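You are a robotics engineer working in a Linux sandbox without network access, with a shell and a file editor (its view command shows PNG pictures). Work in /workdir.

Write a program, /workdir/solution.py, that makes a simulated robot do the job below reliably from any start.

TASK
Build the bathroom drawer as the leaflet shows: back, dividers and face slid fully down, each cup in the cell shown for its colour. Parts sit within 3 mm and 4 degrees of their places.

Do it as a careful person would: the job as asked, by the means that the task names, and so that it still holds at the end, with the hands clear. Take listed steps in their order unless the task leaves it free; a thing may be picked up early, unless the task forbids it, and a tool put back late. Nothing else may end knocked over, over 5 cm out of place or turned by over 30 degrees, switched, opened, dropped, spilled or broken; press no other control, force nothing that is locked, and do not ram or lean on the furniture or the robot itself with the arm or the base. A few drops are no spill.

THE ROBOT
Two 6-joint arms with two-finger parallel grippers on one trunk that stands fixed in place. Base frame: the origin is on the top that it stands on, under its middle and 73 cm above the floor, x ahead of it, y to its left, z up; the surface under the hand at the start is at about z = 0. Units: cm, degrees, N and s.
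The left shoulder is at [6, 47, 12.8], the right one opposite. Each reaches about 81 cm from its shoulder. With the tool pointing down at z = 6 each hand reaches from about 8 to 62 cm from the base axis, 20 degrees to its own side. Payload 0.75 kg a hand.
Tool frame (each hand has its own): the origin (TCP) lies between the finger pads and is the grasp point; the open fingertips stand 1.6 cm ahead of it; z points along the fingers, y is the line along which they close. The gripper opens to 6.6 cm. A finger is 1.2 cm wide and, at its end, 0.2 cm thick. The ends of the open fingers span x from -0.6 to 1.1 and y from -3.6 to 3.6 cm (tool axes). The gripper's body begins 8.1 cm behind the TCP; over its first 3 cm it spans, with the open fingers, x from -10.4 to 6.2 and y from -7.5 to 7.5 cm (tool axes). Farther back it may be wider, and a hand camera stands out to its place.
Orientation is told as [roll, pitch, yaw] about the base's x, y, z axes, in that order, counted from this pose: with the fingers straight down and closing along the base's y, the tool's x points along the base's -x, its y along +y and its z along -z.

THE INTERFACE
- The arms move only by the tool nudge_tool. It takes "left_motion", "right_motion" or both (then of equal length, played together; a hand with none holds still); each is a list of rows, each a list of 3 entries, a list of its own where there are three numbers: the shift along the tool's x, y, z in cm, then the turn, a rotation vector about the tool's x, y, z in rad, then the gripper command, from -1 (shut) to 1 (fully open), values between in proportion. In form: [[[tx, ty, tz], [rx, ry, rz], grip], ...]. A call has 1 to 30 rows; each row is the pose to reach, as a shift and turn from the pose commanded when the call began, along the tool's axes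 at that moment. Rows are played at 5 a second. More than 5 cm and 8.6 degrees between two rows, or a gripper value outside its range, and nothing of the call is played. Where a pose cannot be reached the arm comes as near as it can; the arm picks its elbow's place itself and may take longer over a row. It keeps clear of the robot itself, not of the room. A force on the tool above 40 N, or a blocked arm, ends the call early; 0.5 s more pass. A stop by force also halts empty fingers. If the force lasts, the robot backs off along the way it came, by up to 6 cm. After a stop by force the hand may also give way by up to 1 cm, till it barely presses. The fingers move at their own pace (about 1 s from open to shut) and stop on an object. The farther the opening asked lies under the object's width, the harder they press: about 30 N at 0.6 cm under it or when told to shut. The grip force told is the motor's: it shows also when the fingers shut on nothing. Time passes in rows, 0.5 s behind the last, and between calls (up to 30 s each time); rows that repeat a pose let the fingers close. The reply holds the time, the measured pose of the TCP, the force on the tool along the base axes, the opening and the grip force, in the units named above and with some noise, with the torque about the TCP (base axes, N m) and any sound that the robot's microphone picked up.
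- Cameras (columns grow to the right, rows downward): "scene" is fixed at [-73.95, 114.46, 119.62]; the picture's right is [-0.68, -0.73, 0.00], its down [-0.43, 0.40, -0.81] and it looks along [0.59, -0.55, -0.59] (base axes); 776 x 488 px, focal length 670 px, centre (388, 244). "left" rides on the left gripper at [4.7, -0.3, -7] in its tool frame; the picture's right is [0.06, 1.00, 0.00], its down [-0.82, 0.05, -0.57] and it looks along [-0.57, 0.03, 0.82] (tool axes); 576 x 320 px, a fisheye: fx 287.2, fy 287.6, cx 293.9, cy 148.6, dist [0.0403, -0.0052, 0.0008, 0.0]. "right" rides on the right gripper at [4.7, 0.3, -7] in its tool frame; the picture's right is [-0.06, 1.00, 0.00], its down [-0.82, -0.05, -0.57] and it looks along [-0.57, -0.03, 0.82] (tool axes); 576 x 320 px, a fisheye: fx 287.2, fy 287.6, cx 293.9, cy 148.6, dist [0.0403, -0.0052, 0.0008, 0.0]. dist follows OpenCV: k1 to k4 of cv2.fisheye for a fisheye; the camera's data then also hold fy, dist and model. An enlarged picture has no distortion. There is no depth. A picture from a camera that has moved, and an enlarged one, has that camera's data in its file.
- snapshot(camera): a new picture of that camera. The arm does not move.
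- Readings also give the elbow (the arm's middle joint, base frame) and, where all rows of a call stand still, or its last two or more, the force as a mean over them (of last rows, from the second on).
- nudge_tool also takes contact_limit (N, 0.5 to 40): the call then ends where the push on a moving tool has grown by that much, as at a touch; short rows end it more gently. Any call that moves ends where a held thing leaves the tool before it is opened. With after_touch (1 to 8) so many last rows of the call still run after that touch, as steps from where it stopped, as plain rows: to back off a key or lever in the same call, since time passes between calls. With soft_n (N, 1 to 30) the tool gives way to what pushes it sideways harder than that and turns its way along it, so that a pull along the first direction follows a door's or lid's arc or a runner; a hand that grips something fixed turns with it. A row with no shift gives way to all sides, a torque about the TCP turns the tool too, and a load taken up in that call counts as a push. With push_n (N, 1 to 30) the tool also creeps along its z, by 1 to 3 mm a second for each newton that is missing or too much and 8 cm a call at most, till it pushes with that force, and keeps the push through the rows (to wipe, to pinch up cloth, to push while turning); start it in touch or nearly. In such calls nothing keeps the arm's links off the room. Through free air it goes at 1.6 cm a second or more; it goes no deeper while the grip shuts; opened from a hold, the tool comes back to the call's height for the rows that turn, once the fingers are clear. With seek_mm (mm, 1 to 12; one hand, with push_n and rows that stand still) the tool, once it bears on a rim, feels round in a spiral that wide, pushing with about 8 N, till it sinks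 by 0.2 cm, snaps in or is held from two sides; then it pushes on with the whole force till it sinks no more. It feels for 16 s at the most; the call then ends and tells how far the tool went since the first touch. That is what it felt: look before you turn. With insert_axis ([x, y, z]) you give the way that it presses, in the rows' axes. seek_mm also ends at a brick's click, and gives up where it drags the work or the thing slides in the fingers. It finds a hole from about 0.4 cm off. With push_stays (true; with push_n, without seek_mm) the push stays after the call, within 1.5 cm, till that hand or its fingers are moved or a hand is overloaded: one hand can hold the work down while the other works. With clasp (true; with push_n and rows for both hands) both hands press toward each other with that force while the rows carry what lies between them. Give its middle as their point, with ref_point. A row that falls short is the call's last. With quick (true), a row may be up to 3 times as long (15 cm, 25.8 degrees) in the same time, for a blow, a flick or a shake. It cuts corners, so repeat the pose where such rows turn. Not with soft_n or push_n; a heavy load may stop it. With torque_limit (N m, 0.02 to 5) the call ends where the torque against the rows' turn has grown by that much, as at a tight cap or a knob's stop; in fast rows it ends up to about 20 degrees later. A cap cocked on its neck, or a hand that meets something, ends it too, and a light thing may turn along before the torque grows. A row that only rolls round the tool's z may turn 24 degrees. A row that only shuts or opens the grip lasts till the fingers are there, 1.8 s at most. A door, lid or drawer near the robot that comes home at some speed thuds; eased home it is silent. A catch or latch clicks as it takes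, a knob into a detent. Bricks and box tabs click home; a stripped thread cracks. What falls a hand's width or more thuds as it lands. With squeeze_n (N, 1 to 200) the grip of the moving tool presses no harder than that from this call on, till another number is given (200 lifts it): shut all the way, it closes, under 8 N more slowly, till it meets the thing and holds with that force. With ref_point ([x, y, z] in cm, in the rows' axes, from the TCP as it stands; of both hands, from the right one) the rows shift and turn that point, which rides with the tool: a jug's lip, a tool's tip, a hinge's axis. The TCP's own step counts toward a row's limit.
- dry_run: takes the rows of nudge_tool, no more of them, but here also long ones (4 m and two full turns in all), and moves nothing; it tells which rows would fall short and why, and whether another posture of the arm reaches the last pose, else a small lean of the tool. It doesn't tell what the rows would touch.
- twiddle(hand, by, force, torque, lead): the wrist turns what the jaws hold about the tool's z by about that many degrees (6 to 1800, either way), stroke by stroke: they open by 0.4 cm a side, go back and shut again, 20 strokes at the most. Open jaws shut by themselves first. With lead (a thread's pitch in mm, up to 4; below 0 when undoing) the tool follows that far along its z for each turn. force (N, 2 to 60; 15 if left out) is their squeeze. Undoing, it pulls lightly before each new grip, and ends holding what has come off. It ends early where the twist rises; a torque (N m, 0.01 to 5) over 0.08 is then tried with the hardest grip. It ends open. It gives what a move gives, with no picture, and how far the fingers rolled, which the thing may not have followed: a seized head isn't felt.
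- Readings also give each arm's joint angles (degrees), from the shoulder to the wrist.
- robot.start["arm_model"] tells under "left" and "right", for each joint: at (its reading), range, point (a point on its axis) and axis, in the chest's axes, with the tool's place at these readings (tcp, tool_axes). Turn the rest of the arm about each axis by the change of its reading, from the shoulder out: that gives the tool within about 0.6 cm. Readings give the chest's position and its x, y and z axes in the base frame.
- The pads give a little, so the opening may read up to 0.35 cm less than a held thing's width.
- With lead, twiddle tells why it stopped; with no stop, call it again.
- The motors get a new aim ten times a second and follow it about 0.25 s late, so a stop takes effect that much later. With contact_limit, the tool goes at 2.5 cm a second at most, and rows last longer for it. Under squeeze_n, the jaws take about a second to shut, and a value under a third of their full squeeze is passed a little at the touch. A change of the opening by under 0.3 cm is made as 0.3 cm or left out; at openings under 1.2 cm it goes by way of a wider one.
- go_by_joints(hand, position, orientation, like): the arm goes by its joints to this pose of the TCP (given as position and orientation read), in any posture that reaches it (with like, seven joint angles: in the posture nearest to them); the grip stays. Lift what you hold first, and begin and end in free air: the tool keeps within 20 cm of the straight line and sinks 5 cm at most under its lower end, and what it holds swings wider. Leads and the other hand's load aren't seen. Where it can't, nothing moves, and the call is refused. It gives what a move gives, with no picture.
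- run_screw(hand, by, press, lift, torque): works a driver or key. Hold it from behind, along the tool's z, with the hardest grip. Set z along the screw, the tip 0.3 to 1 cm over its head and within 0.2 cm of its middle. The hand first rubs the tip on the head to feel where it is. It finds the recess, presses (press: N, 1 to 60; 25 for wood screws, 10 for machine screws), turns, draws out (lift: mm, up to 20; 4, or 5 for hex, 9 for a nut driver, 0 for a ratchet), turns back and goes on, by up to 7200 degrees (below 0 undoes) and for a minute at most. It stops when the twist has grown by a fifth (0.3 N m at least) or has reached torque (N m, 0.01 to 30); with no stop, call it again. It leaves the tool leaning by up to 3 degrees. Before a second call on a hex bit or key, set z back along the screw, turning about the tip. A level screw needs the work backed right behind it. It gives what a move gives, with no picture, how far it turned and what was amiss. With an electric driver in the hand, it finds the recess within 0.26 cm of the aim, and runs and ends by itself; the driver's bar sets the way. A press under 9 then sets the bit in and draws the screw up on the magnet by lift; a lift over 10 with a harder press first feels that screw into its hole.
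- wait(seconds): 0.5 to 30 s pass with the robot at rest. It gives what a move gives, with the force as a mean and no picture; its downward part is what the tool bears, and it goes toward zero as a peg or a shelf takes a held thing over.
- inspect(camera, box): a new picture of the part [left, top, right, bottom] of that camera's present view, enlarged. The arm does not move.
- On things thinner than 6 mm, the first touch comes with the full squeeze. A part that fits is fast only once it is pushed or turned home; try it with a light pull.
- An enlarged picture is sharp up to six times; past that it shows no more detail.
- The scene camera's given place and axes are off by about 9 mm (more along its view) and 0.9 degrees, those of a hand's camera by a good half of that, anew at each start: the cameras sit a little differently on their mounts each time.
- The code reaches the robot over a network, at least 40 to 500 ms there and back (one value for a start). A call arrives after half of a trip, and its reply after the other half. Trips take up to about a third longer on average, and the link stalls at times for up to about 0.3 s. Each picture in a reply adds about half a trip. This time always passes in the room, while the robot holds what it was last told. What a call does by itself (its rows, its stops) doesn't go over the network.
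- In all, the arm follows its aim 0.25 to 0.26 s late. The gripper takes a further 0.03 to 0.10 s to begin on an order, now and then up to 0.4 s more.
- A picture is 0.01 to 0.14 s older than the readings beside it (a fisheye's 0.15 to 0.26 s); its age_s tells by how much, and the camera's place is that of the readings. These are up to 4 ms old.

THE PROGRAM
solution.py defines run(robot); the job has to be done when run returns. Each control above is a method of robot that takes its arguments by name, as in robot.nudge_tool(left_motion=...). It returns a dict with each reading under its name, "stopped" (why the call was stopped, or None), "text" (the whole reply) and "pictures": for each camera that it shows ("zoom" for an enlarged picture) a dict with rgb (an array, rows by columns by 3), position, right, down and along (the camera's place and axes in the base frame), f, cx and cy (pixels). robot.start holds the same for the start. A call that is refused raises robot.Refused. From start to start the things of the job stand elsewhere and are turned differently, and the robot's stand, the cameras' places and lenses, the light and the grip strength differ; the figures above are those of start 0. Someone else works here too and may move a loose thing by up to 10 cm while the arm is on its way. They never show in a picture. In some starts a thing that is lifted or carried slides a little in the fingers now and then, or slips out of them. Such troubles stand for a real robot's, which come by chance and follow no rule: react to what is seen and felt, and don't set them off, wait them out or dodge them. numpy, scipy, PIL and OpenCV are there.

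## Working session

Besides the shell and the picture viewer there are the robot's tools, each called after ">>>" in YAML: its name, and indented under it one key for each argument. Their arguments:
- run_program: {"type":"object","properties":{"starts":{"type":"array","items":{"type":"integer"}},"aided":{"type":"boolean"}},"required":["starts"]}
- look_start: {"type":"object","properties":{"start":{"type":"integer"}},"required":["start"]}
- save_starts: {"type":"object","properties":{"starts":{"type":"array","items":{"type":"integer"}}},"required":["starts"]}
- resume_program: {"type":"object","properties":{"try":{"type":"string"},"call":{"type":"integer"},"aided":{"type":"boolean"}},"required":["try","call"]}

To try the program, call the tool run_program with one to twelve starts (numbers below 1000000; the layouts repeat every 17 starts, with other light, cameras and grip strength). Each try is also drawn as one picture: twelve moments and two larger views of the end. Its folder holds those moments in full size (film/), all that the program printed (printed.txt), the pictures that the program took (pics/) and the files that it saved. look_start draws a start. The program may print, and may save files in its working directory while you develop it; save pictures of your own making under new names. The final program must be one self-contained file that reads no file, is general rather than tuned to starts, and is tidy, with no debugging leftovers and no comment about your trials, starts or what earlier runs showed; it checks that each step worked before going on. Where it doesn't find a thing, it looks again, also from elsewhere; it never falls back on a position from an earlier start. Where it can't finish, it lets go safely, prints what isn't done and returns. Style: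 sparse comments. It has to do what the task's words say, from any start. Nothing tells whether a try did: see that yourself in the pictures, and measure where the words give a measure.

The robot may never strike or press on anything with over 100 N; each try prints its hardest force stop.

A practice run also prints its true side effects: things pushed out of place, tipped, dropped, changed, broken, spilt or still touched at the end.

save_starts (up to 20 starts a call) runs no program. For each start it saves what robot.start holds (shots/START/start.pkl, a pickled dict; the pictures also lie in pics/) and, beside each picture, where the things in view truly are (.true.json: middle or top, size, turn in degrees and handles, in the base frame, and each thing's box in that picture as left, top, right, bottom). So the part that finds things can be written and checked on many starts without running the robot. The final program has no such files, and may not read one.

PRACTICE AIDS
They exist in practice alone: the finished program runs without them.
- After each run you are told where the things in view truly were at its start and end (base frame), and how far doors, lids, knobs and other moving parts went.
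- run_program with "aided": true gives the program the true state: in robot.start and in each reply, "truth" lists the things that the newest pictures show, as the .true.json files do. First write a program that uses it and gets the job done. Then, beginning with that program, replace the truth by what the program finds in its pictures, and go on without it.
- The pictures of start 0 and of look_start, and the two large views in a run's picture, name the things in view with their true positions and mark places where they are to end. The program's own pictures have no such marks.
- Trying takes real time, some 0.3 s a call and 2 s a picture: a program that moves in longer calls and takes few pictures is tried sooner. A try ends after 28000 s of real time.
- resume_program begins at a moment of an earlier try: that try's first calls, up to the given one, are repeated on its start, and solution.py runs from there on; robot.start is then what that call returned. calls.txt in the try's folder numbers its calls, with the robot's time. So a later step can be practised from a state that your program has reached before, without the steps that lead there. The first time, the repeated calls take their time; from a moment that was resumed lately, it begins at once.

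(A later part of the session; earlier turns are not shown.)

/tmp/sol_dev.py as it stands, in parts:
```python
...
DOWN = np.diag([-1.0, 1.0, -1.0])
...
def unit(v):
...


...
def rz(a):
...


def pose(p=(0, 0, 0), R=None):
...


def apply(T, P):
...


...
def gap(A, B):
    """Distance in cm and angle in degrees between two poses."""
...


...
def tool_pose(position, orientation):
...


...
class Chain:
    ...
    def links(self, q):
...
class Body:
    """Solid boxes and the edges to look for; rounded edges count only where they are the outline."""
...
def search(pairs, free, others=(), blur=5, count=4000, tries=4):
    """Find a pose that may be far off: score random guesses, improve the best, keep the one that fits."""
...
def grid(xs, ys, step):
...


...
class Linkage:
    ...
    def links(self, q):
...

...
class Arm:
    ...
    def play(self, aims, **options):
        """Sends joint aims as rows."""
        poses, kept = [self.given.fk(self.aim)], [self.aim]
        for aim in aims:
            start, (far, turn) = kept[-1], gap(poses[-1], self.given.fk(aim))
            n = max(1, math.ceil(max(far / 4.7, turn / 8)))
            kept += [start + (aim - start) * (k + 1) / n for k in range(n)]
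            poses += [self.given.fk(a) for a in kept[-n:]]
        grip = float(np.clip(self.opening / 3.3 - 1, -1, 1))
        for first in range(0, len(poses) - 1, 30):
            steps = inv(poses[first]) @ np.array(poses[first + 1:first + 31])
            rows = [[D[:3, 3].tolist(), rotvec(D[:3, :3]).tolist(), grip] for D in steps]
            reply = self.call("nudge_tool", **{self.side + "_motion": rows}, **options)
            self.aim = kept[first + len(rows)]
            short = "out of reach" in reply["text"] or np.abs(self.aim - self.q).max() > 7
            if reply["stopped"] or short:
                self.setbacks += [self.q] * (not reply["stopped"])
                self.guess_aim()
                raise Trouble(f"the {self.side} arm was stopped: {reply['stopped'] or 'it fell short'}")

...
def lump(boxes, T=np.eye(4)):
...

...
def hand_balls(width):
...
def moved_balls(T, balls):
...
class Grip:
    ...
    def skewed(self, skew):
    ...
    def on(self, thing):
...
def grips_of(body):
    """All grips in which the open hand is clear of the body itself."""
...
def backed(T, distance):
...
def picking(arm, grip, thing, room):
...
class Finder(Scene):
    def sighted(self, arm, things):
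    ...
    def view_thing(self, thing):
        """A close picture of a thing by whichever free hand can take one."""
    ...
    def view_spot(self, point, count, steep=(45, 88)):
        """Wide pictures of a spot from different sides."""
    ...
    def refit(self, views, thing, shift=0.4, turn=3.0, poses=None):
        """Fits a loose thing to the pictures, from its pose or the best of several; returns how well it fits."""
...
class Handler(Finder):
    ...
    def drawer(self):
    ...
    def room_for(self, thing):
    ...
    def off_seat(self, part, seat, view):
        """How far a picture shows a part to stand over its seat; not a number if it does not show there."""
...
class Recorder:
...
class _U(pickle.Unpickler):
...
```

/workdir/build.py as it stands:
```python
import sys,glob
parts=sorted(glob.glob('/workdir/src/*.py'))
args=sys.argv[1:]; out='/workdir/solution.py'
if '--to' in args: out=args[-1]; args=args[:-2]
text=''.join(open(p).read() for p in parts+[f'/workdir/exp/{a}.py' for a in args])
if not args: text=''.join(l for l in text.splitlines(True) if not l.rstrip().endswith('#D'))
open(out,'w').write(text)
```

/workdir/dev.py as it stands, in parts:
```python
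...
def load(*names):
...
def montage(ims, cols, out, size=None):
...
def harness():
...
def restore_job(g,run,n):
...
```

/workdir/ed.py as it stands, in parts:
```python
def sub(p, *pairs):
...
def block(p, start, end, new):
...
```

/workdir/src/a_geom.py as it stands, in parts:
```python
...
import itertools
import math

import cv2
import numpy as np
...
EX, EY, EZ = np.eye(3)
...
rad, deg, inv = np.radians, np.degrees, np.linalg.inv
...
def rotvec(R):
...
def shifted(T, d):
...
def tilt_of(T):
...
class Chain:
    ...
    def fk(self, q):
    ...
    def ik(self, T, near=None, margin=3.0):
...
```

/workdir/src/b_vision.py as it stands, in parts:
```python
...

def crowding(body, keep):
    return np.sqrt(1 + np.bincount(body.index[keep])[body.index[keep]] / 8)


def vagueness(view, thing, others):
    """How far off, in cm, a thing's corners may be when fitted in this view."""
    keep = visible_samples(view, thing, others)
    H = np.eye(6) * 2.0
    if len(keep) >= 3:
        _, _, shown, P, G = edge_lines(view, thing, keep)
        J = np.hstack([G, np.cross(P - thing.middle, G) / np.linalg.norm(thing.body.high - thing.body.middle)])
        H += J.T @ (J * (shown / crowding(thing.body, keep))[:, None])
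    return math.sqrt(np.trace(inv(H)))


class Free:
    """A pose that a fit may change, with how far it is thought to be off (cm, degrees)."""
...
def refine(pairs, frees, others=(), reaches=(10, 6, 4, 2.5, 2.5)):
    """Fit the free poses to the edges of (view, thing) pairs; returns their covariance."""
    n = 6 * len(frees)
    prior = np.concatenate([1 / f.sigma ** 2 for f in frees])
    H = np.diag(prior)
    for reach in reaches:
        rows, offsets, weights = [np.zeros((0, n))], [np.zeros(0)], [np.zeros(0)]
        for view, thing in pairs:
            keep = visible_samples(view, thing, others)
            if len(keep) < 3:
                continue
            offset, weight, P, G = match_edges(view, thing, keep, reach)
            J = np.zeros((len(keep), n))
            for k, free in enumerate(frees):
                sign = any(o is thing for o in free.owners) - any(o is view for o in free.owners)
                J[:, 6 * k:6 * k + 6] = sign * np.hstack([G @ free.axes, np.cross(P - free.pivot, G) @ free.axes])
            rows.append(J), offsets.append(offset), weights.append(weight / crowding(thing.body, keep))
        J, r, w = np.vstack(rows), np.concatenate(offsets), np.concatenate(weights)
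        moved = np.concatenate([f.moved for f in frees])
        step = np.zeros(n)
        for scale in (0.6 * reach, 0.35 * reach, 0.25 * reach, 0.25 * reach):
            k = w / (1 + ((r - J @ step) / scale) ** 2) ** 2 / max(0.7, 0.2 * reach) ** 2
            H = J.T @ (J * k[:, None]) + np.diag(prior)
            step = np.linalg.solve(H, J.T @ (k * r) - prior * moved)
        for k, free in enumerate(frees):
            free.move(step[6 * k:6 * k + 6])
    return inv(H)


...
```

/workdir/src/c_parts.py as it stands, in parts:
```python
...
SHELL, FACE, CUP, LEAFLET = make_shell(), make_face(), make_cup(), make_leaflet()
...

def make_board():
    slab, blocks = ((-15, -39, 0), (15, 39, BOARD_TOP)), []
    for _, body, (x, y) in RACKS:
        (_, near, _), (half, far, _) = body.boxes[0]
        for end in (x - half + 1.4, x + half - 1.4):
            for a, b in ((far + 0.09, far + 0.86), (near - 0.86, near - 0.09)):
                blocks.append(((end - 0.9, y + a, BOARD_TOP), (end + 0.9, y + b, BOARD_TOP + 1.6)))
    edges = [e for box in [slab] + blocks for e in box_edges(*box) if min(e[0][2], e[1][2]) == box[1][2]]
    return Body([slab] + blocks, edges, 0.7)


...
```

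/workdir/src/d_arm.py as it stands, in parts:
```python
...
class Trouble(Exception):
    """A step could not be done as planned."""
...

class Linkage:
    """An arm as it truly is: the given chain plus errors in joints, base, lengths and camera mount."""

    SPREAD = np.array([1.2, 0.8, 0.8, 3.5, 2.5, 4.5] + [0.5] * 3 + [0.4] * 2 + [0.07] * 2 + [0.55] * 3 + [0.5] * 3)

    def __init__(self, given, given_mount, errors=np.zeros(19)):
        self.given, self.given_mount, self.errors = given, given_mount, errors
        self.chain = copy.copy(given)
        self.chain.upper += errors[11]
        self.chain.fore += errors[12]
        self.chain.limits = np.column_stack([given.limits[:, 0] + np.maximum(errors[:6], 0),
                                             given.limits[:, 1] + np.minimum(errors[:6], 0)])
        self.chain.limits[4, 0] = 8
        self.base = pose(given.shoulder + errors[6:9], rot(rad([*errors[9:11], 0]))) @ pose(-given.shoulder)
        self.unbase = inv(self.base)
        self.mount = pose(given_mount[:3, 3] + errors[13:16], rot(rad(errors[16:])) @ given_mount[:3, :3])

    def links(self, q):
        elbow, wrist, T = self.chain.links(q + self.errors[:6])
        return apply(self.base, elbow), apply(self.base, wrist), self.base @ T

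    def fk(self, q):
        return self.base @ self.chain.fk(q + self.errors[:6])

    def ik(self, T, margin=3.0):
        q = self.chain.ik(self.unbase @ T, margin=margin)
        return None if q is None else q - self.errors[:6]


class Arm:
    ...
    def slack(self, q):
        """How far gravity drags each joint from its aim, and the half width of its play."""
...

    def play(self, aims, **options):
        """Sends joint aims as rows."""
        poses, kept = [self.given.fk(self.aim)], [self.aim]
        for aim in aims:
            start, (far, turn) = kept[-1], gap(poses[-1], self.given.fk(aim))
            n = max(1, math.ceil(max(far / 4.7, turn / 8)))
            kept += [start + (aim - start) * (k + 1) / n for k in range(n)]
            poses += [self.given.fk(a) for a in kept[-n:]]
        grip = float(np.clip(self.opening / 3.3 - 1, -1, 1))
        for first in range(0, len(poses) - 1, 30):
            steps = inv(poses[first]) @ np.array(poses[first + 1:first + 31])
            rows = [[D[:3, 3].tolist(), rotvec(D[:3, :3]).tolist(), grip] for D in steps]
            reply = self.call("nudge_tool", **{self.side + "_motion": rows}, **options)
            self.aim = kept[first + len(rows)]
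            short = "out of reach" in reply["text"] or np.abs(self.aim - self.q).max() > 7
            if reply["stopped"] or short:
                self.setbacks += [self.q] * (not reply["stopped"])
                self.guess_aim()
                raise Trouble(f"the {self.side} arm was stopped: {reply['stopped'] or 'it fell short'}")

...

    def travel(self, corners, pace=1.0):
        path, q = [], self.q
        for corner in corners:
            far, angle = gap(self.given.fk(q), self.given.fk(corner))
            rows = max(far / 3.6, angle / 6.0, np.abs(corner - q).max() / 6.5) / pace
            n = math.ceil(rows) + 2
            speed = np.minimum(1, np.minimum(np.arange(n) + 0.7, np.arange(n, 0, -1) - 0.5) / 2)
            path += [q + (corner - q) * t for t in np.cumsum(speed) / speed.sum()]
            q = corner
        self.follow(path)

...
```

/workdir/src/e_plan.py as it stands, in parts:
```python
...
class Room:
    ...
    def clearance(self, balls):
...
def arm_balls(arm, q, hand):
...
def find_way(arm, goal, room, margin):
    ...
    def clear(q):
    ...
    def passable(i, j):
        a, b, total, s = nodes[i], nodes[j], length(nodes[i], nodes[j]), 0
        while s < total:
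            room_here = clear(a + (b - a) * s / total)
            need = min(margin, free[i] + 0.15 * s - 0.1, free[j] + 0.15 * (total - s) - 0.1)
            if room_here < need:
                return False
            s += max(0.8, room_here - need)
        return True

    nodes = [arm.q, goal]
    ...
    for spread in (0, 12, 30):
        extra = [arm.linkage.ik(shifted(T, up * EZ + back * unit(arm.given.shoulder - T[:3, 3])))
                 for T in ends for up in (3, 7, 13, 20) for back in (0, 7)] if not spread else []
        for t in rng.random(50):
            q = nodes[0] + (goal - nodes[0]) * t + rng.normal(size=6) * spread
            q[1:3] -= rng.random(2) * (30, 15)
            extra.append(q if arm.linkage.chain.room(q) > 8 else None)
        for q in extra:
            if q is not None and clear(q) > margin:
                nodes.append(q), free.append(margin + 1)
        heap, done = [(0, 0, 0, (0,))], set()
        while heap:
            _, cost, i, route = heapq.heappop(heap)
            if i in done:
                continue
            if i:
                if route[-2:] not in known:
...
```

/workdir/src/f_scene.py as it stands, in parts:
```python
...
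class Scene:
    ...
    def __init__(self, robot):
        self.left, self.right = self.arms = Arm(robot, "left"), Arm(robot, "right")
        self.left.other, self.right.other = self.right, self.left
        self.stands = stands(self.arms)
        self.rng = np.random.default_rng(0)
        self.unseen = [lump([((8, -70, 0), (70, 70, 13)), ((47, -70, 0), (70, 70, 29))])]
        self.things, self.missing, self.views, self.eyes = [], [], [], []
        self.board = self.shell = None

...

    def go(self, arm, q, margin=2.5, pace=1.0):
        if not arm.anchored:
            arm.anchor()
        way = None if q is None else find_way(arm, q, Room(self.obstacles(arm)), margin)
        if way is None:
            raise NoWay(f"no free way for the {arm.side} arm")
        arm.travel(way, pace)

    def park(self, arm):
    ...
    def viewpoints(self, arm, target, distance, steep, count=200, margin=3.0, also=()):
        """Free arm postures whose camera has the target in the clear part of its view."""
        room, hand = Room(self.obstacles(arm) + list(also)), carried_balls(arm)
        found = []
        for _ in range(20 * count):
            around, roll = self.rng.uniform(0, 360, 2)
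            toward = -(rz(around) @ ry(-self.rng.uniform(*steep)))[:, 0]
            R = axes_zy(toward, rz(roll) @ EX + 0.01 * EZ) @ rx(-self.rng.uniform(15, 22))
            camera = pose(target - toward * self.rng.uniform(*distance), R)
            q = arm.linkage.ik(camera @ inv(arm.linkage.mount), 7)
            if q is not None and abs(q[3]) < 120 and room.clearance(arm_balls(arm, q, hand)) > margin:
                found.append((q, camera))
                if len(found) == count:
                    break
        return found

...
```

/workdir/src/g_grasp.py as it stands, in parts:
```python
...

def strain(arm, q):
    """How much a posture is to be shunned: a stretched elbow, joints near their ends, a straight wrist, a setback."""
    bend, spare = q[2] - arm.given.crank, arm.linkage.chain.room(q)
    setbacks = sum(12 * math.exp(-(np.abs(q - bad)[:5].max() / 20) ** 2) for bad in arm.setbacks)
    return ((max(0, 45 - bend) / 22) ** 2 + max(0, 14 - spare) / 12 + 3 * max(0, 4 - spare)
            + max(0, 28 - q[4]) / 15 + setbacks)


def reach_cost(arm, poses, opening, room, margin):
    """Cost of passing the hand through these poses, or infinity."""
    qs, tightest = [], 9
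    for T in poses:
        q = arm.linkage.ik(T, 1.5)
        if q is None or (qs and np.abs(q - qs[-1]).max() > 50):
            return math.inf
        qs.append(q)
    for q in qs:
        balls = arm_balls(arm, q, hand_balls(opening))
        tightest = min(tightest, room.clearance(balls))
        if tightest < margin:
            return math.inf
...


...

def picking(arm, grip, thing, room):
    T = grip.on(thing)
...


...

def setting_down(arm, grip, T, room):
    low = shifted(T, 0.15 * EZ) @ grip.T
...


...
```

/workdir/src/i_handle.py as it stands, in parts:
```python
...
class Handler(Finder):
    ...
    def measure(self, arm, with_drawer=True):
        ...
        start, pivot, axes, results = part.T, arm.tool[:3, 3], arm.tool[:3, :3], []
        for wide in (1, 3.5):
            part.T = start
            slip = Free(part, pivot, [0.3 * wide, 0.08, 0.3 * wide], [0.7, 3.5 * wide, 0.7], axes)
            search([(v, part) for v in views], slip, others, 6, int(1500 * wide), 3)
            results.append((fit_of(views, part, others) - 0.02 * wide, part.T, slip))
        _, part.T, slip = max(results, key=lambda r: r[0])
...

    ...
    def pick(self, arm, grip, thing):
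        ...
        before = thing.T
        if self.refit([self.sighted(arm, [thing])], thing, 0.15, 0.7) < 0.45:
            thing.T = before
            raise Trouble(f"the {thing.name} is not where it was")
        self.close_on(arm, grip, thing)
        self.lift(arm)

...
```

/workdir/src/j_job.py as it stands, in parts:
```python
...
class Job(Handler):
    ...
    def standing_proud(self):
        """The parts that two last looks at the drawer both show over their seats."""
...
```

```bash
cd /workdir && cat ed.py && python - <<'E'
from ed import *
sub('src/c_parts.py',
("""    return Body([slab] + blocks, edges, 0.7)
""","""    board = Body([slab] + blocks, edges, 0.7)
    board.solid = np.vstack([board.solid, COUNTER])
    return board
"""),
("""def make_board():""","""# The raised counter beside the board, and the space that is left to what lies on it.
COUNTER = [((4, 60, 0), (80, 140, 19.5)), ((22, 65, 0), (80, 140, 30))]


def make_board():"""))
sub('src/f_scene.py',
("""lump([((8, -70, 0), (70, 70, 13)), ((47, -70, 0), (70, 70, 29))])""","""lump([((8, -70, 0), (70, 70, 13)), ((47, -70, 0), (70, 70, 29)), ((33, 50, 0), (70, 90, 20))])"""))
sub('src/d_arm.py',
("""    def play(self, aims, **options):""","""    def rows(self, start, poses):
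        grip = float(np.clip(self.opening / 3.3 - 1, -1, 1))
        return [[D[:3, 3].tolist(), rotvec(D[:3, :3]).tolist(), grip] for D in inv(start) @ np.array(poses)]

    def permits(self, path):
        \"\"\"Asks the robot, which keeps clear of itself, whether it would let the arm pass through these postures.\"\"\"
        way = [*np.linspace(self.q, path[0], 30 - len(path))[1:], *path]
        rows = self.rows(self.given.fk(self.aim), [self.given.fk(q - self.slack(q)[0] + self.bias) for q in way])
        try:
            text = self.robot.dry_run(**{self.side + "_motion": rows})["text"]
        except self.robot.Refused:
            return True
        self.said = text  #D
        return last_short_row(text) < len(way) - len(path)

    def play(self, aims, **options):"""),
("""        grip = float(np.clip(self.opening / 3.3 - 1, -1, 1))
        for first in range(0, len(poses) - 1, 30):
            steps = inv(poses[first]) @ np.array(poses[first + 1:first + 31])
            rows = [[D[:3, 3].tolist(), rotvec(D[:3, :3]).tolist(), grip] for D in steps]
""","""        for first in range(0, len(poses) - 1, 30):
            rows = self.rows(poses[first], poses[first + 1:first + 31])
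"""),
("""class Linkage:""","""def last_short_row(text):
    \"\"\"The number of the last row that a reply names as falling short, or 0.\"\"\"
    found = re.search(r"(?:out of reach|fall short)\\D*row ([\\d, ]+)", text)
    return max(map(int, re.findall(r"\\d+", found.group(1)))) if found else 0


class Linkage:"""))
sub('src/a_geom.py',("import math\n","import math\nimport re\n"))
E
python - <<'E'
import pickle,glob
for f in sorted(glob.glob('/workdir/runs/018_start37/rec.pkl')):
    s,log,_=pickle.load(open(f,'rb'))
    for n,(name,kw,r) in enumerate(log):
        if isinstance(r,dict) and 'out of reach' in r.get('text',''):
            t=r['text']; i=t.index('out of reach'); print(n+1,len(kw['left_motion']),repr(t[max(0,i-40):i+200]))
E
cat > exp/dry2.py <<'E'

def run(robot):
    global REC
    np.set_printoptions(precision=1,suppress=True,linewidth=170)
    REC=Recorder(robot)
    import sys; out=sys.stdout; sys.stdout=open('log.txt','w',buffering=1)
    folder,n=open('/workdir/resume.txt').read().split(); REC.first=int(n)
    name,job=_U(open(f'/workdir/runs/{folder}/ck{n}.pkl','rb')).load()
    arm=job.left; job.park(arm)
    cup=[t for t in job.things if t.body is CUP and not t.goal and abs(t.T[2,2])<.5][0]; room=job.room_for(cup)
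    print(cup.T)
    res=[]
    for skew in (0,10,-10,20,-20,30,-30):
        for g in grips_of(CUP):
            g=g.skewed(skew); c=picking(arm,g,cup,room)
            if c<math.inf:
                T=g.on(cup); qs=[arm.linkage.ik(P,1) for P in (backed(T,6),backed(T,3),T,shifted(T,4*EZ))]
                ok=arm.permits(qs); res.append((c,skew,qs,ok,arm.said))
                print(round(c,1),skew,g.T[:3,3],round(180-tilt_of(g.T)),qs[2].round(),ok,arm.said[22:130])
    pickle.dump(res,open('dry2.pkl','wb'))
    sys.stdout.close(); sys.stdout=out; print(len(res),sum(r[3] for r in res))
E
echo "018_start37 514" > resume.txt; python build.py harness dry2
```

```text
def sub(p, *pairs):
    p='/workdir/'+p; s=open(p).read()
    for a,b in pairs:
        assert s.count(a)==1,(p,a,s.count(a))
        s=s.replace(a,b)
    open(p,'w').write(s)
def block(p, start, end, new):
    p='/workdir/'+p; s=open(p).read(); a=s.index(start); b=s.index(end,a) if end else len(s)
    open(p,'w').write(s[:a]+new+s[b:])
524 18 "ft_elbow: [15.21, 54.0, 41.1]\nleft hand out of reach, approached as far as the arm can: row 4 (row 4: the arm would meet the robot's body; short by 0.3 cm and 8.0 degrees)\nright_position: [19.65, -37.73, 30.1]\nright_orientation: [0.1, -0.2,"
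538 5 "ft_elbow: [4.31, 50.21, 43.2]\nleft hand out of reach, approached as far as the arm can: row 3 (row 3: the arm would meet the robot's body; short by 0.5 cm and 0.0 degrees)\nright_position: [19.64, -37.78, 30.22]\nright_orientation: [0.2, -0.5"
546 30 "eft_elbow: [5.6, 46.8, 43.39]\nleft hand out of reach, approached as far as the arm can: row 28 (row 28: the arm would meet the robot's body; short by 0.1 cm and 5.0 degrees)\nright_position: [19.65, -37.79, 30.21]\nright_orientation: [0.2, -0"
559 8 "eft_elbow: [8.7, 38.2, 42.01]\nleft hand out of reach, approached as far as the arm can: row 7 (row 7: the arm would meet the robot's body; short by 0.6 cm and 0.0 degrees)\nright_position: [19.65, -37.79, 30.22]\nright_orientation: [0.2, -0.5"
566 19 "ft_elbow: [-1.89, 49.3, 42.3]\nleft hand out of reach, approached as far as the arm can: row 14 (row 14: the arm would meet the robot's body; short by 0.3 cm and 3.0 degrees)\nright_position: [19.65, -37.79, 30.22]\nright_orientation: [0.2, -0"
572 16 "t_elbow: [-1.5, 48.71, 42.39]\nleft hand out of reach, approached as far as the arm can: row 12 (row 12: the arm would meet the robot's body; short by 0.9 cm and 6.0 degrees)\nright_position: [19.64, -37.79, 30.22]\nright_orientation: [0.2, -0"
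578 19 "eft_elbow: [13.5, 53.1, 41.8]\nleft hand out of reach, approached as far as the arm can: row 13 (row 13: the arm would meet the robot's body; short by 0.2 cm and 8.0 degrees)\nright_position: [19.64, -37.8, 30.22]\nright_orientation: [0.2, -0."
589 5 "eft_elbow: [2.41, 52.5, 42.7]\nleft hand out of reach, approached as far as the arm can: row 1 (row 1: the arm would meet the robot's body; short by 0.9 cm and 1.0 degrees)\nright_position: [19.64, -37.8, 30.22]\nright_orientation: [0.2, -0.5,"
596 14 "t_elbow: [7.59, 47.79, 43.29]\nleft hand out of reach, approached as far as the arm can: row 11 (row 11: the arm would meet the robot's body; short by 0.2 cm and 6.0 degrees)\nright_position: [19.64, -37.8, 30.22]\nright_orientation: [0.2, -0."
602 26 "eft_elbow: [2.1, 47.8, 43.11]\nleft hand out of reach, approached as far as the arm can: row 17 (row 17: the arm would meet the robot's body; short by 0.3 cm and 4.0 degrees)\nright_position: [19.64, -37.8, 30.22]\nright_orientation: [0.2, -0."
```

>>> resume_program:
  try: "018_start37"
  call: 514

```text
start 37: the program ran to its end; ended at 1310 s after 114 calls; force stops 0; side effects: none; picture: runs/019_start37/film.png
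truly, at the start (base frame, cm): drawer shell middle [25.5, -2.8, 4.7], turned 164.0 degrees; drawer back middle [31.5, -34.8, 4.4], turned 0.0 degrees; long divider middle [31.5, -26.0, 3.5], turned 0.0 degrees; long divider middle [31.5, -30.3, 3.5], turned 0.0 degrees; short divider middle [33.5, 13.0, 3.5], turned 0.0 degrees; short divider middle [33.5, 17.0, 3.5], turned 0.0 degrees; short divider middle [33.5, 21.0, 3.5], turned 0.0 degrees; square cup middle [17.3, 17.0, 4.3], turned -6.0 degrees; square cup middle [18.4, 38.9, 2.5], turned -18.0 degrees; square cup middle [42.9, 28.5, 4.3], turned -90.0 degrees; square cup middle [27.7, 28.5, 4.3], turned -90.0 degrees; bathroom drawer face middle [34.5, -44.4, 6.0], turned 0.0 degrees; leaflet middle [56.8, 32.0, 13.3], turned -90.0 degrees; drawer kit board middle [31.5, -6.0, 1.4], turned -90.0 degrees
truly, at the end (base frame, cm): drawer shell middle [25.5, -2.7, 4.7], turned 164.0 degrees; drawer back middle [23.0, -11.5, 5.0], turned 164.0 degrees; long divider middle [24.7, -5.5, 4.1], turned 164.0 degrees; long divider middle [26.3, 0.3, 4.1], turned -16.0 degrees; short divider middle [25.5, -2.6, 4.1], turned -106.0 degrees; short divider middle [31.3, -4.3, 4.1], turned -106.0 degrees; short divider middle [19.7, -0.9, 4.1], turned -106.0 degrees; square cup middle [34.2, -5.0, 4.9], turned 162.0 degrees; square cup middle [18.4, 38.9, 2.5], turned -18.0 degrees; square cup middle [16.9, 0.0, 4.9], turned 166.0 degrees; square cup middle [24.4, 4.0, 4.9], turned 163.0 degrees; bathroom drawer face middle [34.5, -44.3, 6.0], turned 0.0 degrees; drawer kit board middle [31.5, -6.0, 1.4], turned -90.0 degrees; leaflet middle [56.8, 32.0, 13.3], turned -90.0 degrees
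113 5
```

```bash
cd /workdir && cut -c1-170 runs/019_start37/log.txt | awk 'NR<=4 || /True/ || $2==0' | head -60
```

```text
[[ 0.  -1.   0.3 17.9]
 [ 0.   0.3  0.9 35.9]
 [-1.  -0.   0.   2.5]
 [ 0.   0.   0.   1. ]]
1.4 0 [-0.5  0.   5.8] 24 [ -30.   14.  148.   36.   79. -167.] False hort: row 27, 28, 29 (row 27: the arm would meet the robot's body; short by 3.1 cm and 2.0 degrees; 
1.8 0 [-0.5  0.   6.4] 24 [ -31.   14.  147.   35.   80. -167.] False hort: row 27, 28, 29 (row 27: the arm would meet the robot's body; short by 3.0 cm and 1.0 degrees; 
1.3 0 [-0.7  0.   5.7] 36 [-26.   2. 151.  35.  74.  20.] False hort: row 25, 26, 27, 28, 29 (row 25: the arm would meet the robot's body; short by 0.3 cm and 3.0 degrees
1.2 0 [-0.7  0.   5.7] 36 [ -26.    2.  151.   35.   74. -160.] False hort: row 25, 26, 27, 28, 29 (row 25: the arm would meet the robot's body; short by 0.4 cm and 3.0 d
1.9 0 [-0.4  0.   3.7] 45 [-17.  -7. 156.  37.  66.  29.] False hort: row 24, 25, 26, 27, 28, 29 (row 24: the arm would meet the robot's body; short by 0.8 cm and 6.0 deg
1.5 0 [-0.4  0.   5. ] 45 [-20.  -6. 154.  35.  68.  27.] False hort: row 25, 26, 27, 28, 29 (row 25: the arm would meet the robot's body; short by 0.8 cm and 6.0 degrees
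1.9 0 [-0.4  0.   3.7] 45 [ -17.   -7.  156.   37.   66. -151.] False hort: row 24, 25, 26, 27, 28, 29 (row 24: the arm would meet the robot's body; short by 0.6 cm and 3
1.5 0 [-0.4  0.   5. ] 45 [ -20.   -6.  154.   35.   68. -153.] False hort: row 25, 26, 27, 28, 29 (row 25: the arm would meet the robot's body; short by 0.6 cm and 3.0 d
1.7 0 [-0.7  0.   6.3] 36 [-27.   3. 150.  34.  74.  20.] False hort: row 27, 28, 29 (row 27: the arm would meet the robot's body; short by 3.1 cm and 1.0 degrees; no cle
1.8 0 [-0.7  0.   6.3] 36 [ -27.    3.  150.   34.   74. -160.] False hort: row 27, 28, 29 (row 27: the arm would meet the robot's body; short by 3.0 cm and 1.0 degrees; 
1.6 0 [-0.6  0.   1.6] 110 [ 59. -13. 150. -20.  61. 144.] False hort: row 28, 29 (row 28: the arm would meet the robot's body; short by 3.0 cm and 0.0 degrees; no clear 
1.6 0 [-0.6  0.   3.1] 110 [ 56. -15. 152. -21.  61. 141.] False hort: row 27, 28, 29 (row 27: the arm would meet the robot's body; short by 1.5 cm and 0.0 degrees; no cl
2.1 0 [-0.6  0.   4.4] 110 [ 52. -17. 153. -22.  60. 138.] False hort: row 27, 28, 29 (row 27: the arm would meet the robot's body; short by 2.5 cm and 0.0 degrees; no cl
1.6 0 [-0.6  0.   1.6] 110 [ 59. -13. 150. -20.  61. -36.] False hort: row 28, 29 (row 28: the arm would meet the robot's body; short by 3.1 cm and 0.0 degrees; no clear 
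1.6 0 [-0.6  0.   3.1] 110 [ 56. -15. 152. -21.  61. -39.] False hort: row 27, 28, 29 (row 27: the arm would meet the robot's body; short by 1.8 cm and 0.0 degrees; no cl
2.1 0 [-0.6  0.   4.4] 110 [ 52. -17. 153. -22.  60. -42.] False hort: row 27, 28, 29 (row 27: the arm would meet the robot's body; short by 2.7 cm and 0.0 degrees; no cl
1.8 0 [-0.4  0.   1.4] 135 [ 72.   6. 142. -28.  76. 162.] True 
1.7 0 [-0.4  0.   2.9] 135 [ 70.   4. 145. -29.  75. 161.] False hort: row 28, 29 (row 28: the arm would meet the robot's body; short by 1.9 cm and 0.0 degrees; no clear 
1.9 0 [-0.4  0.   4.2] 135 [ 68.   3. 147. -31.  74. 161.] False hort: row 27, 28, 29 (row 27: the arm would meet the robot's body; short by 0.5 cm and 0.0 degrees; no cl
1.7 0 [-0.4  0.   1.4] 135 [ 72.   6. 142. -28.  76. -18.] False hort: row 29 (row 29: the arm would meet the robot's body; short by 2.2 cm and 0.0 degrees; another postu
1.8 0 [-0.4  0.   2.9] 135 [ 70.   4. 145. -29.  75. -19.] False hort: row 28, 29 (row 28: the arm would meet the robot's body; short by 1.9 cm and 0.0 degrees; no clear 
2.0 0 [-0.4  0.   4.2] 135 [ 68.   3. 147. -31.  74. -19.] False hort: row 27, 28, 29 (row 27: the arm would meet the robot's body; short by 0.6 cm and 0.0 degrees; no cl
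1.9 0 [-0.9  0.   5.6] 48 [-19.  -9. 154.  33.  68.  31.] False hort: row 25, 26, 27, 28, 29 (row 25: the arm would meet the robot's body; short by 0.5 cm and 4.0 degrees
1.9 0 [-0.9  0.   5.6] 48 [ -19.   -9.  154.   33.   68. -149.] False hort: row 27, 28, 29 (row 27: the arm would meet the robot's body; short by 3.2 cm and 1.0 degrees; 
2.1 0 [-0.9  0.   6.1] 48 [-21.  -8. 153.  32.  68.  30.] False hort: row 27, 28, 29 (row 27: the arm would meet the robot's body; short by 3.1 cm and 1.0 degrees; no cle
2.5 0 [-0.9  0.   6.1] 48 [ -21.   -8.  153.   32.   68. -150.] False hort: row 27, 28, 29 (row 27: the arm would meet the robot's body; short by 3.0 cm and 0.0 degrees; 
2.8 -10 [-0.4  0.   1.4] 135 [ 66.   9. 138. -23.  79. 156.] True 
4.7 -20 [-0.6  0.   1.6] 110 [ 48.  -2. 141.  -9.  72. 129.] True 
4.2 -20 [-0.4  0.   1.4] 135 [ 60.  13. 134. -18.  83. 151.] True 
7.6 -30 [-0.4  0.   1.4] 135 [ 55.  17. 130. -14.  88. 147.] True 
```

```bash
cd /workdir && cat > exp/t8.py <<'E'
import sys,re; sys.path[:0]=['/workdir']
from dev import *
g=harness(); globals().update({k:v for k,v in g.items() if not k.startswith('__')})
job=restore_job(g,'018_start37',514); arm=job.left
OK,BAD=[],[]
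def add(way,text):
    m=re.search(r"\(row (\d+): ([^;]*);",text)
    if not m: OK.extend(way); return
    k=int(m.group(1))-1; OK.extend(way[:k])
    if 'body' in m.group(2): BAD.append(way[k])
for a,q,t in pickle.load(open(glob.glob('runs/*/dry.pkl')[-1],'rb')):
    add([a+(q-a)*k/24 for k in range(1,25)],t)
q0=arm.linkage.ik(pose([20,38,30],rz(-35)@DOWN))
for c,sk,path,ok,t in pickle.load(open('runs/019_start37/dry2.pkl','rb')):
    add([q-arm.slack(q)[0]+arm.bias for q in [*np.linspace(q0,path[0],26)[1:],*path]],t)
def pts(Q):
    L=[arm.given.links(q) for q in Q]; return np.array([l[0] for l in L]),np.array([l[1] for l in L]),np.array([l[2] for l in L])
if __name__=='__main__':
  O,B=pts(OK),pts(BAD); print(len(OK),len(BAD)); S=arm.given.shoulder
  pickle.dump((OK,BAD,O,B,S),open('/tmp/ob.pkl','wb'))
  def segd(P,a,b):
    d=b-a; t=np.clip(((P-a)*d).sum(-1)/(d*d).sum(-1).clip(1e-9),0,1); return np.linalg.norm(P-a-t[...,None]*d,axis=-1)
  res=[]
  for d0,d1 in itertools.combinations_with_replacement((-1.6,0,2,4,6,8,10,12,14,17,20),2):
    for name,z0,z1 in [('base',a,b) for a,b in itertools.combinations_with_replacement((0,3,6,8,10,12.8,16),2)]+[('upper',0,0)]:
        f=[]
        for e,w,T in (O,B):
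            a,b=(np.array([6,47,z0]),np.array([6,47,z1])) if name=='base' else (S,e)
            f.append(np.min([segd(T[:,:3,3]-d*T[:,:3,2],a,b) for d in np.linspace(d0,d1,7)],0))
        thr=np.quantile(f[1],.95); res.append(((f[0]<thr).sum(),d0,d1,name,z0,z1,thr.round(1),f[0].min().round(1),f[1].max().round(1)))
  for r in sorted(res)[:12]: print(r)
E
python exp/t8.py
```

```text
14574 173
(np.int64(522), 8, 12, 'base', 0, 3, np.float64(21.7), np.float64(16.7), np.float64(24.0))
(np.int64(522), 8, 12, 'base', 3, 3, np.float64(21.7), np.float64(16.7), np.float64(24.0))
(np.int64(527), 8, 10, 'base', 0, 3, np.float64(21.7), np.float64(16.7), np.float64(24.3))
(np.int64(527), 8, 10, 'base', 3, 3, np.float64(21.7), np.float64(16.7), np.float64(24.3))
(np.int64(532), 8, 14, 'base', 0, 3, np.float64(21.7), np.float64(16.7), np.float64(23.9))
(np.int64(532), 8, 14, 'base', 3, 3, np.float64(21.7), np.float64(16.7), np.float64(23.9))
(np.int64(533), 8, 8, 'base', 0, 3, np.float64(21.8), np.float64(16.7), np.float64(24.7))
(np.int64(533), 8, 8, 'base', 3, 3, np.float64(21.8), np.float64(16.7), np.float64(24.7))
(np.int64(537), 8, 17, 'base', 0, 3, np.float64(21.7), np.float64(16.7), np.float64(23.9))
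(np.int64(537), 8, 17, 'base', 3, 3, np.float64(21.7), np.float64(16.7), np.float64(23.9))
(np.int64(541), 8, 20, 'base', 0, 3, np.float64(21.7), np.float64(16.7), np.float64(23.9))
(np.int64(541), 8, 20, 'base', 3, 3, np.float64(21.7), np.float64(16.7), np.float64(23.9))
```

```bash
cd /workdir && cat > exp/t9.py <<'E'
import sys,re; sys.path[:0]=['/workdir']
from dev import *
g=harness(); globals().update({k:v for k,v in g.items() if not k.startswith('__')})
pts=[]
for f in sorted(glob.glob('runs/01[678]_*/rec.pkl')):
    st=int(f.split('start')[1].split('/')[0]); by=-6 if st%17 in (3,4,6,8,12,15) else 4
    s,log,_=pickle.load(open(f,'rb'))
    for name,kw,r in log:
        if name=='nudge_tool' and isinstance(r,dict):
            side='left' if 'left_motion' in kw else 'right'
            T=tool_pose(r[side+'_position'],r[side+'_orientation']); b=moved_balls(T,hand_balls(6.6))[::3]
            pts.append(b[:,:3]-[31.5,by,0])
P=np.vstack(pts); pickle.dump(P,open('/tmp/P.pkl','wb'))
import matplotlib; matplotlib.use('Agg'); import matplotlib.pyplot as plt
fig,ax=plt.subplots(1,2,figsize=(15,6))
o=np.argsort(-P[:,2]); sc=ax[0].scatter(-P[o,1],P[o,0],c=P[o,2],s=1,cmap='turbo',vmin=0,vmax=50); plt.colorbar(sc); ax[0].set_aspect('equal'); ax[0].grid()
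ax[1].scatter(-P[:,1],P[:,2],s=1); ax[1].grid(); plt.tight_layout(); plt.savefig('view/env.png',dpi=70)
E
python exp/t9.py
```

```text
Traceback (most recent call last):
  File "/workdir/exp/t9.py", line 14, in <module>
    import matplotlib; matplotlib.use('Agg'); import matplotlib.pyplot as plt
    ^^^^^^^^^^^^^^^^^
ModuleNotFoundError: No module named 'matplotlib'
```

```bash
cd /workdir && python - <<'E'
import pickle,numpy as np
P=pickle.load(open('/tmp/P.pkl','rb'))
print('lowest hand point per cell (rows x, cols y in the board frame)')
ys=range(90,-100,-10); print('     '+' '.join(f'{y:3d}' for y in ys))
for x in range(40,-60,-10):
    print(f'{x:4d} '+' '.join((lambda m: f'{P[m,2].min():3.0f}' if m.any() else '  .')((P[:,0]>=x)&(P[:,0]<x+10)&(P[:,1]>=y)&(P[:,1]<y+10)) for y in ys))
E
python - <<'E'
import sys; sys.path[:0]=['/workdir']
from dev import *
ims=[cv2.imread(f'/workdir/runs/018_start44/film/{f}') for f in sorted(__import__('os').listdir('/workdir/runs/018_start44/film'))[-2:]]+[cv2.imread('/workdir/shots/0/pics/000_scene.png'),cv2.imread('/workdir/shots/12/pics/000_scene.png')]
montage(ims,2,'/workdir/view/m.jpg',(640,400))
E
```

```text
lowest hand point per cell (rows x, cols y in the board frame)
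      90  80  70  60  50  40  30  20  10   0 -10 -20 -30 -40 -50 -60 -70 -80 -90
  40   .   .   .   .   .   .   .   .   .   .   .   .   .   .   .   .   .   .   .
  30   .   .   .   .   .   .   .   .   .   .   .   .   .   .   .   .   .   .   .
  20   .   .   .  18  21  20  18  22  16   .   8  16  11  20  14  22   .   .   .
  10   .   .   .   8   5   5   5   9   9   4   4  10  10   9  10  10  14   .   .
   0   .   .   .   6   4   5   3   3   3   3   3   3   3   4   8   8   9   .   .
 -10   .   .   .   4   3   2   3   3   5   3   3   3   3   2   0   0   3   .   .
 -20   .   .   .   4   5   1   5   5   4   4   4   7   9  10  13  18  25   .   .
 -30   .   .   .   .  23  26   8   2   2   6   4  10   9  10  29   .   .   .   .
 -40   .   .   .   .   .  26  11   8   3   6  22  11  17  30   .   .   .   .   .
 -50   .   .   .   .   .   .   .  18   5   9   .   .   .   .   .   .   .   .   .
```

View /workdir/view/m.jpg

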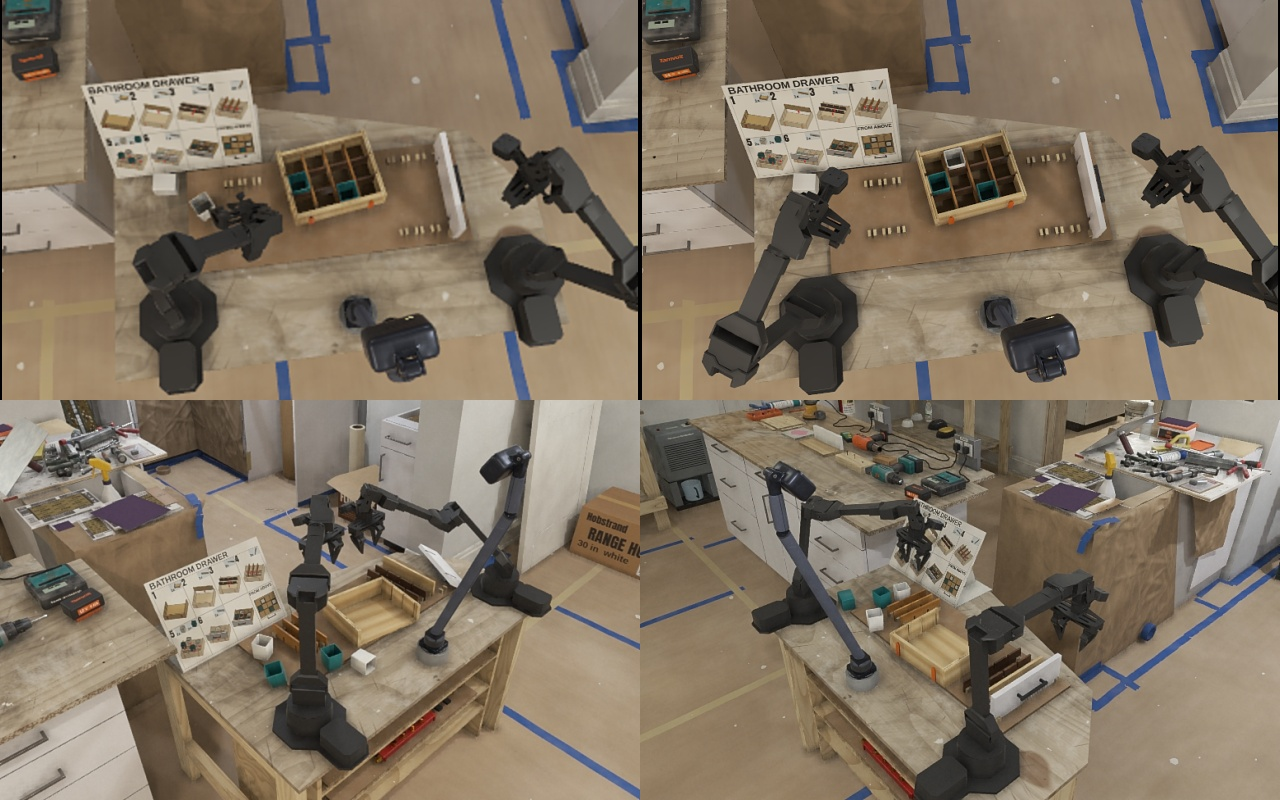

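```bash
cd /workdir && python - <<'E'
from ed import *
block('src/d_arm.py','def last_short_row','class Linkage:','')
block('src/d_arm.py','    def permits(self, path):','    def play(self','''    def crowding(self, q):
        """How far the hand's body is within the range where the robot may keep it from its own foot."""
        body = apply(self.given.fk(q), -10 * EZ)
        return max(0, 24.5 - np.linalg.norm(body - self.given.shoulder + 10 * EZ))

    def permits(self, path, margin=0.0):
        """Whether the robot would let the arm pass through these postures, also a little nearer to its foot."""
        if not any(map(self.crowding, path)):
            return True
        way = [*np.linspace(self.q, path[0], 31 - len(path))[1:-1], *path]
        poses = [self.given.fk(q - self.slack(q)[0] + self.bias) for q in way]
        poses = [shifted(T, margin * unit((self.given.shoulder - T[:3, 3]) * (1, 1, 0))) for T in poses]
        try:
            text = self.robot.dry_run(**{self.side + "_motion": self.rows(self.given.fk(self.aim), poses)})["text"]
        except self.robot.Refused:
            return True
        short = re.search(r"fall short: row (?:\\d+, )*(\\d+)", text)
        return not short or int(short.group(1)) <= len(way) - len(path)

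''')
sub('src/e_plan.py',
("""            s += max(0.8, room_here - need)
        return True
""","""            s += max(0.8, room_here - need)
        return arm.permits(np.linspace(a, b, 17)[1:])
"""),
("if q is not None and clear(q) > margin:","if q is not None and clear(q) > margin and not arm.crowding(q):"))
sub('src/f_scene.py',
("""            if q is not None and abs(q[3]) < 120 and room.clearance(arm_balls(arm, q, hand)) > margin:
""","""            if q is None or abs(q[3]) > 120 or arm.crowding(q) or arm.shunning(q) > 0.5:
                continue
            if room.clearance(arm_balls(arm, q, hand)) > margin:
"""),
("""        arm.travel(way, pace)
""","""        try:
            arm.travel(way)
        except Trouble:
            arm.setbacks.append(q)
            raise
"""),
("def go(self, arm, q, margin=2.5, pace=1.0):","def go(self, arm, q, margin=2.5):"))
sub('src/d_arm.py',
("def travel(self, corners, pace=1.0):","def travel(self, corners):"),
("np.abs(corner - q).max() / 6.5) / pace","np.abs(corner - q).max() / 6.5)"),
("""    def crowding(self, q):""","""    def shunning(self, q):
        \"\"\"How like a posture is to those where a move has failed.\"\"\"
        return sum(math.exp(-(np.abs(q - bad)[:5].max() / 20) ** 2) for bad in self.setbacks)

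    def crowding(self, q):"""))
block('src/g_grasp.py','def strain(arm, q):','def reach_cost','''def strain(arm, q):
    """How bad a posture is: a stretched elbow, joints near their ends, a straight wrist, the foot near, a setback."""
    bend, spare = q[2] - arm.given.crank, arm.linkage.chain.room(q)
    return ((max(0, 45 - bend) / 22) ** 2 + max(0, 14 - spare) / 12 + 3 * max(0, 4 - spare)
            + max(0, 28 - q[4]) / 15 + 0.3 * arm.crowding(q) + 12 * arm.shunning(q))


''')
block('src/g_grasp.py','def picking(arm','def setting_down','''def pick_poses(grip, thing):
    T = grip.on(thing)
    return [backed(T, 6), backed(T, 3), T, shifted(T, 4 * EZ)]


def picking(arm, grip, thing, room):
    margin = -0.1 if thing.body is not CUP and grip.width > 4 else 0.15
    return reach_cost(arm, pick_poses(grip, thing), grip.opening, room, margin) + grip.cost + abs(grip.skew) / 10


def first_holds(arms, thing, room):
    """The ways to get hold of a thing as (cost, arm, grip); leaning ones too where it is hard to get at."""
    holds, upright = [], abs(thing.T[2, 2]) > 0.9
    for lean in (0, 6) if upright else (0, 7, 14, 21, 28):
        grips = [g.skewed(skew) for g in grips_of(thing.body) for skew in {lean, -lean}
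                 if g.width < 4 or thing.body is CUP or not lean]
        for cost, arm, grip in ((picking(arm, grip, thing, room), arm, grip) for arm in arms for grip in grips):
            if cost < math.inf and arm.permits([arm.linkage.ik(T, 1.5) for T in pick_poses(grip, thing)], 1.0):
                holds.append((cost, arm, grip))
        if any(hold[0] < 2.5 + lean / 7 for hold in holds):
            break
    return holds


''')
sub('src/b_vision.py',("def crowding(body, keep):","def redundancy(body, keep):"),("shown / crowding(","shown / redundancy("),("weight / crowding(","weight / redundancy("))
sub('src/i_handle.py',
("""        for wide in (1, 3.5):
            part.T = start
            slip = Free(part, pivot, [0.3 * wide, 0.08, 0.3 * wide], [0.7, 3.5 * wide, 0.7], axes)
""","""        for wide in (1, 3.5):
            part.T = start
            cocked = 0.7 + 0.6 * abs(arm.grip.skew) * (wide > 1 and part.body is CUP)
            slip = Free(part, pivot, [0.3 * wide, 0.08, 0.3 * wide], [cocked, 3.5 * wide, 0.7], axes)
"""),
("""        if self.refit([self.sighted(arm, [thing])], thing, 0.15, 0.7) < 0.45:
            thing.T = before
            raise Trouble(f"the {thing.name} is not where it was")
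""","""        fit = self.refit([self.sighted(arm, [thing])], thing, 0.15, 0.7)
        if fit < (0.35 if gap(before, thing.T)[0] < 0.3 else 0.45):
            thing.T = before
            arm.setbacks.append(arm.q)
            raise Trouble(f"the {thing.name} is not where it was")
"""))
E
python - <<'E'
import sys; sys.path[:0]=['/workdir']
from dev import *
montage([cv2.imread(f'/workdir/runs/018_start37/d/{n:03d}.jpg') for n in (82,83,85)],3,'/workdir/view/m.jpg')
E
grep -n "seated" runs/018_start34/log.txt | tail -24 | cut -c1-100 | awk '{print $2,$4,$5}' | tr '\n' ';'; echo; grep -n "seated" runs/018_start38/log.txt | tail -22 | awk '{print $2,$4,$5}' | tr '\n' ';'
```

```text
#64 0.88 0.02;#73 0.50 -0.06;#80 0.81 0.04;#87 0.49 -0.05;#96 0.63 0.02;#107 0.78 0.18;#108 0.81 0.36;#109 0.66 0.09;#110 0.78 0.19;#111 0.70 0.53;#112 0.47 0.07;#113 0.74 0.28;#114 0.66 0.31;#115 0.75 0.12;#116 0.63 0.33;#117 0.71 0.20;#118 0.59 0.33;#119 0.46 0.27;#120 0.61 0.34;#121 0.65 0.30;#122 0.69 0.24;#123 0.32 0.10;#124 0.61 0.39;#125 0.58 0.10;
#79 0.80 0.04;#86 0.55 0.01;#94 0.65 -0.07;#101 0.70 -0.05;#108 0.66 0.01;#115 0.85 0.23;#116 0.83 0.32;#117 0.99 0.90;#118 0.72 0.30;#119 0.68 0.12;#120 0.87 0.37;#121 0.61 0.12;#122 0.82 0.33;#123 0.78 0.16;#124 0.68 -0.14;#125 0.67 0.08;#126 0.88 0.48;#127 0.48 0.23;#128 0.68 -0.01;#129 0.86 0.07;#130 0.43 0.09;#131 0.47 0.30;
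```

View /workdir/view/m.jpg

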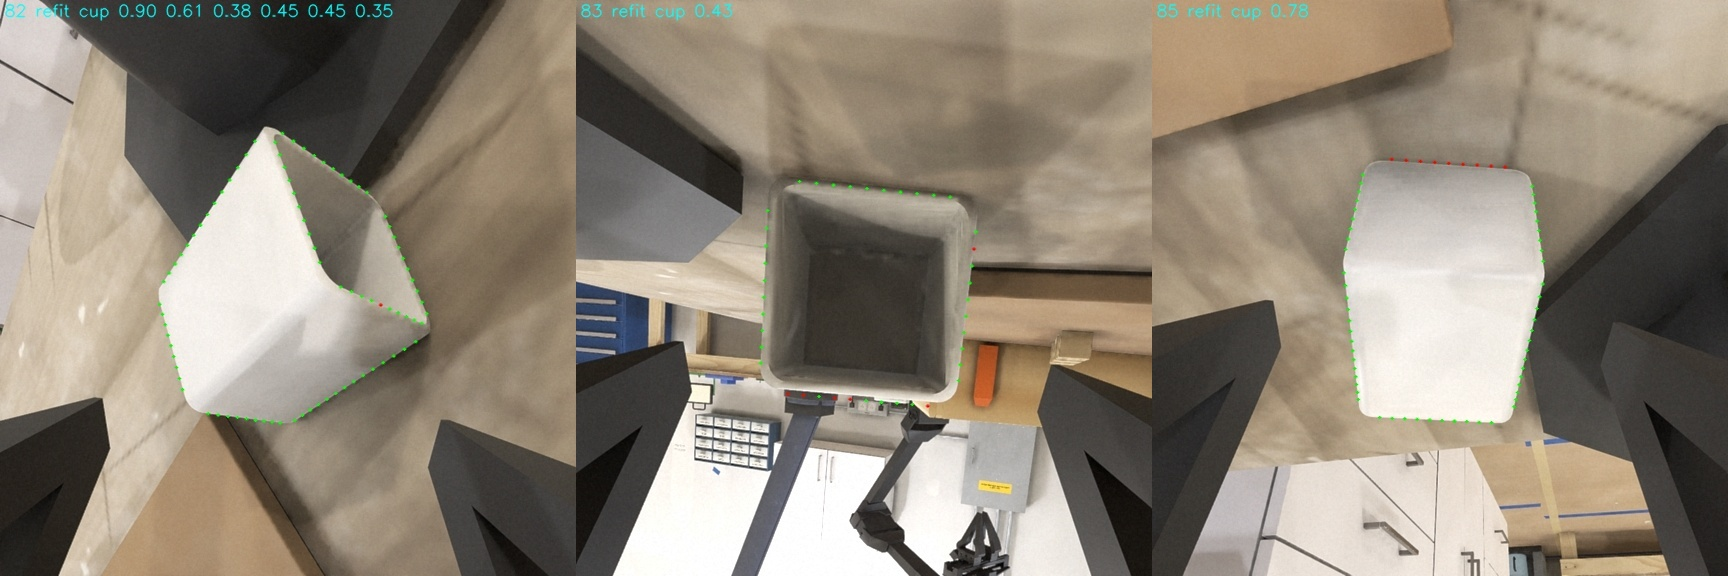

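```bash
cd /workdir && python - <<'E'
from ed import *
block('src/j_job.py','    def standing_proud','    def put_aside','''    def standing_proud(self):
        """The parts that two last looks at the drawer and then a close one all show over their seats."""
        views, proud = self.view_spot(self.shell.middle, 2, (50, 70)), []
        for part in self.drawer[1:]:
            seat = inv(self.shell.T) @ part.T
            with contextlib.suppress(Trouble):
                if views and all(self.off_seat(part, seat, view) > 0.4 for view in views):
                    part.T = self.shell.T @ seat
                    proud += [part.name] * bool(self.off_seat(part, seat, self.view_thing(part)) > 0.3)
            part.T = self.shell.T @ seat
        return proud

''')
E
python build.py harness; timeout 550 python exp/t6.py 3 10 12 2>&1 | tail -5
```

```text
                               ~~~~~~^^^^^^^^
  File "j_job", line 51, in plan
  File "g_grasp", line 214, in first_holds
  File "d_arm", line 129, in permits
AttributeError: type object 'R' has no attribute 'Refused'
```

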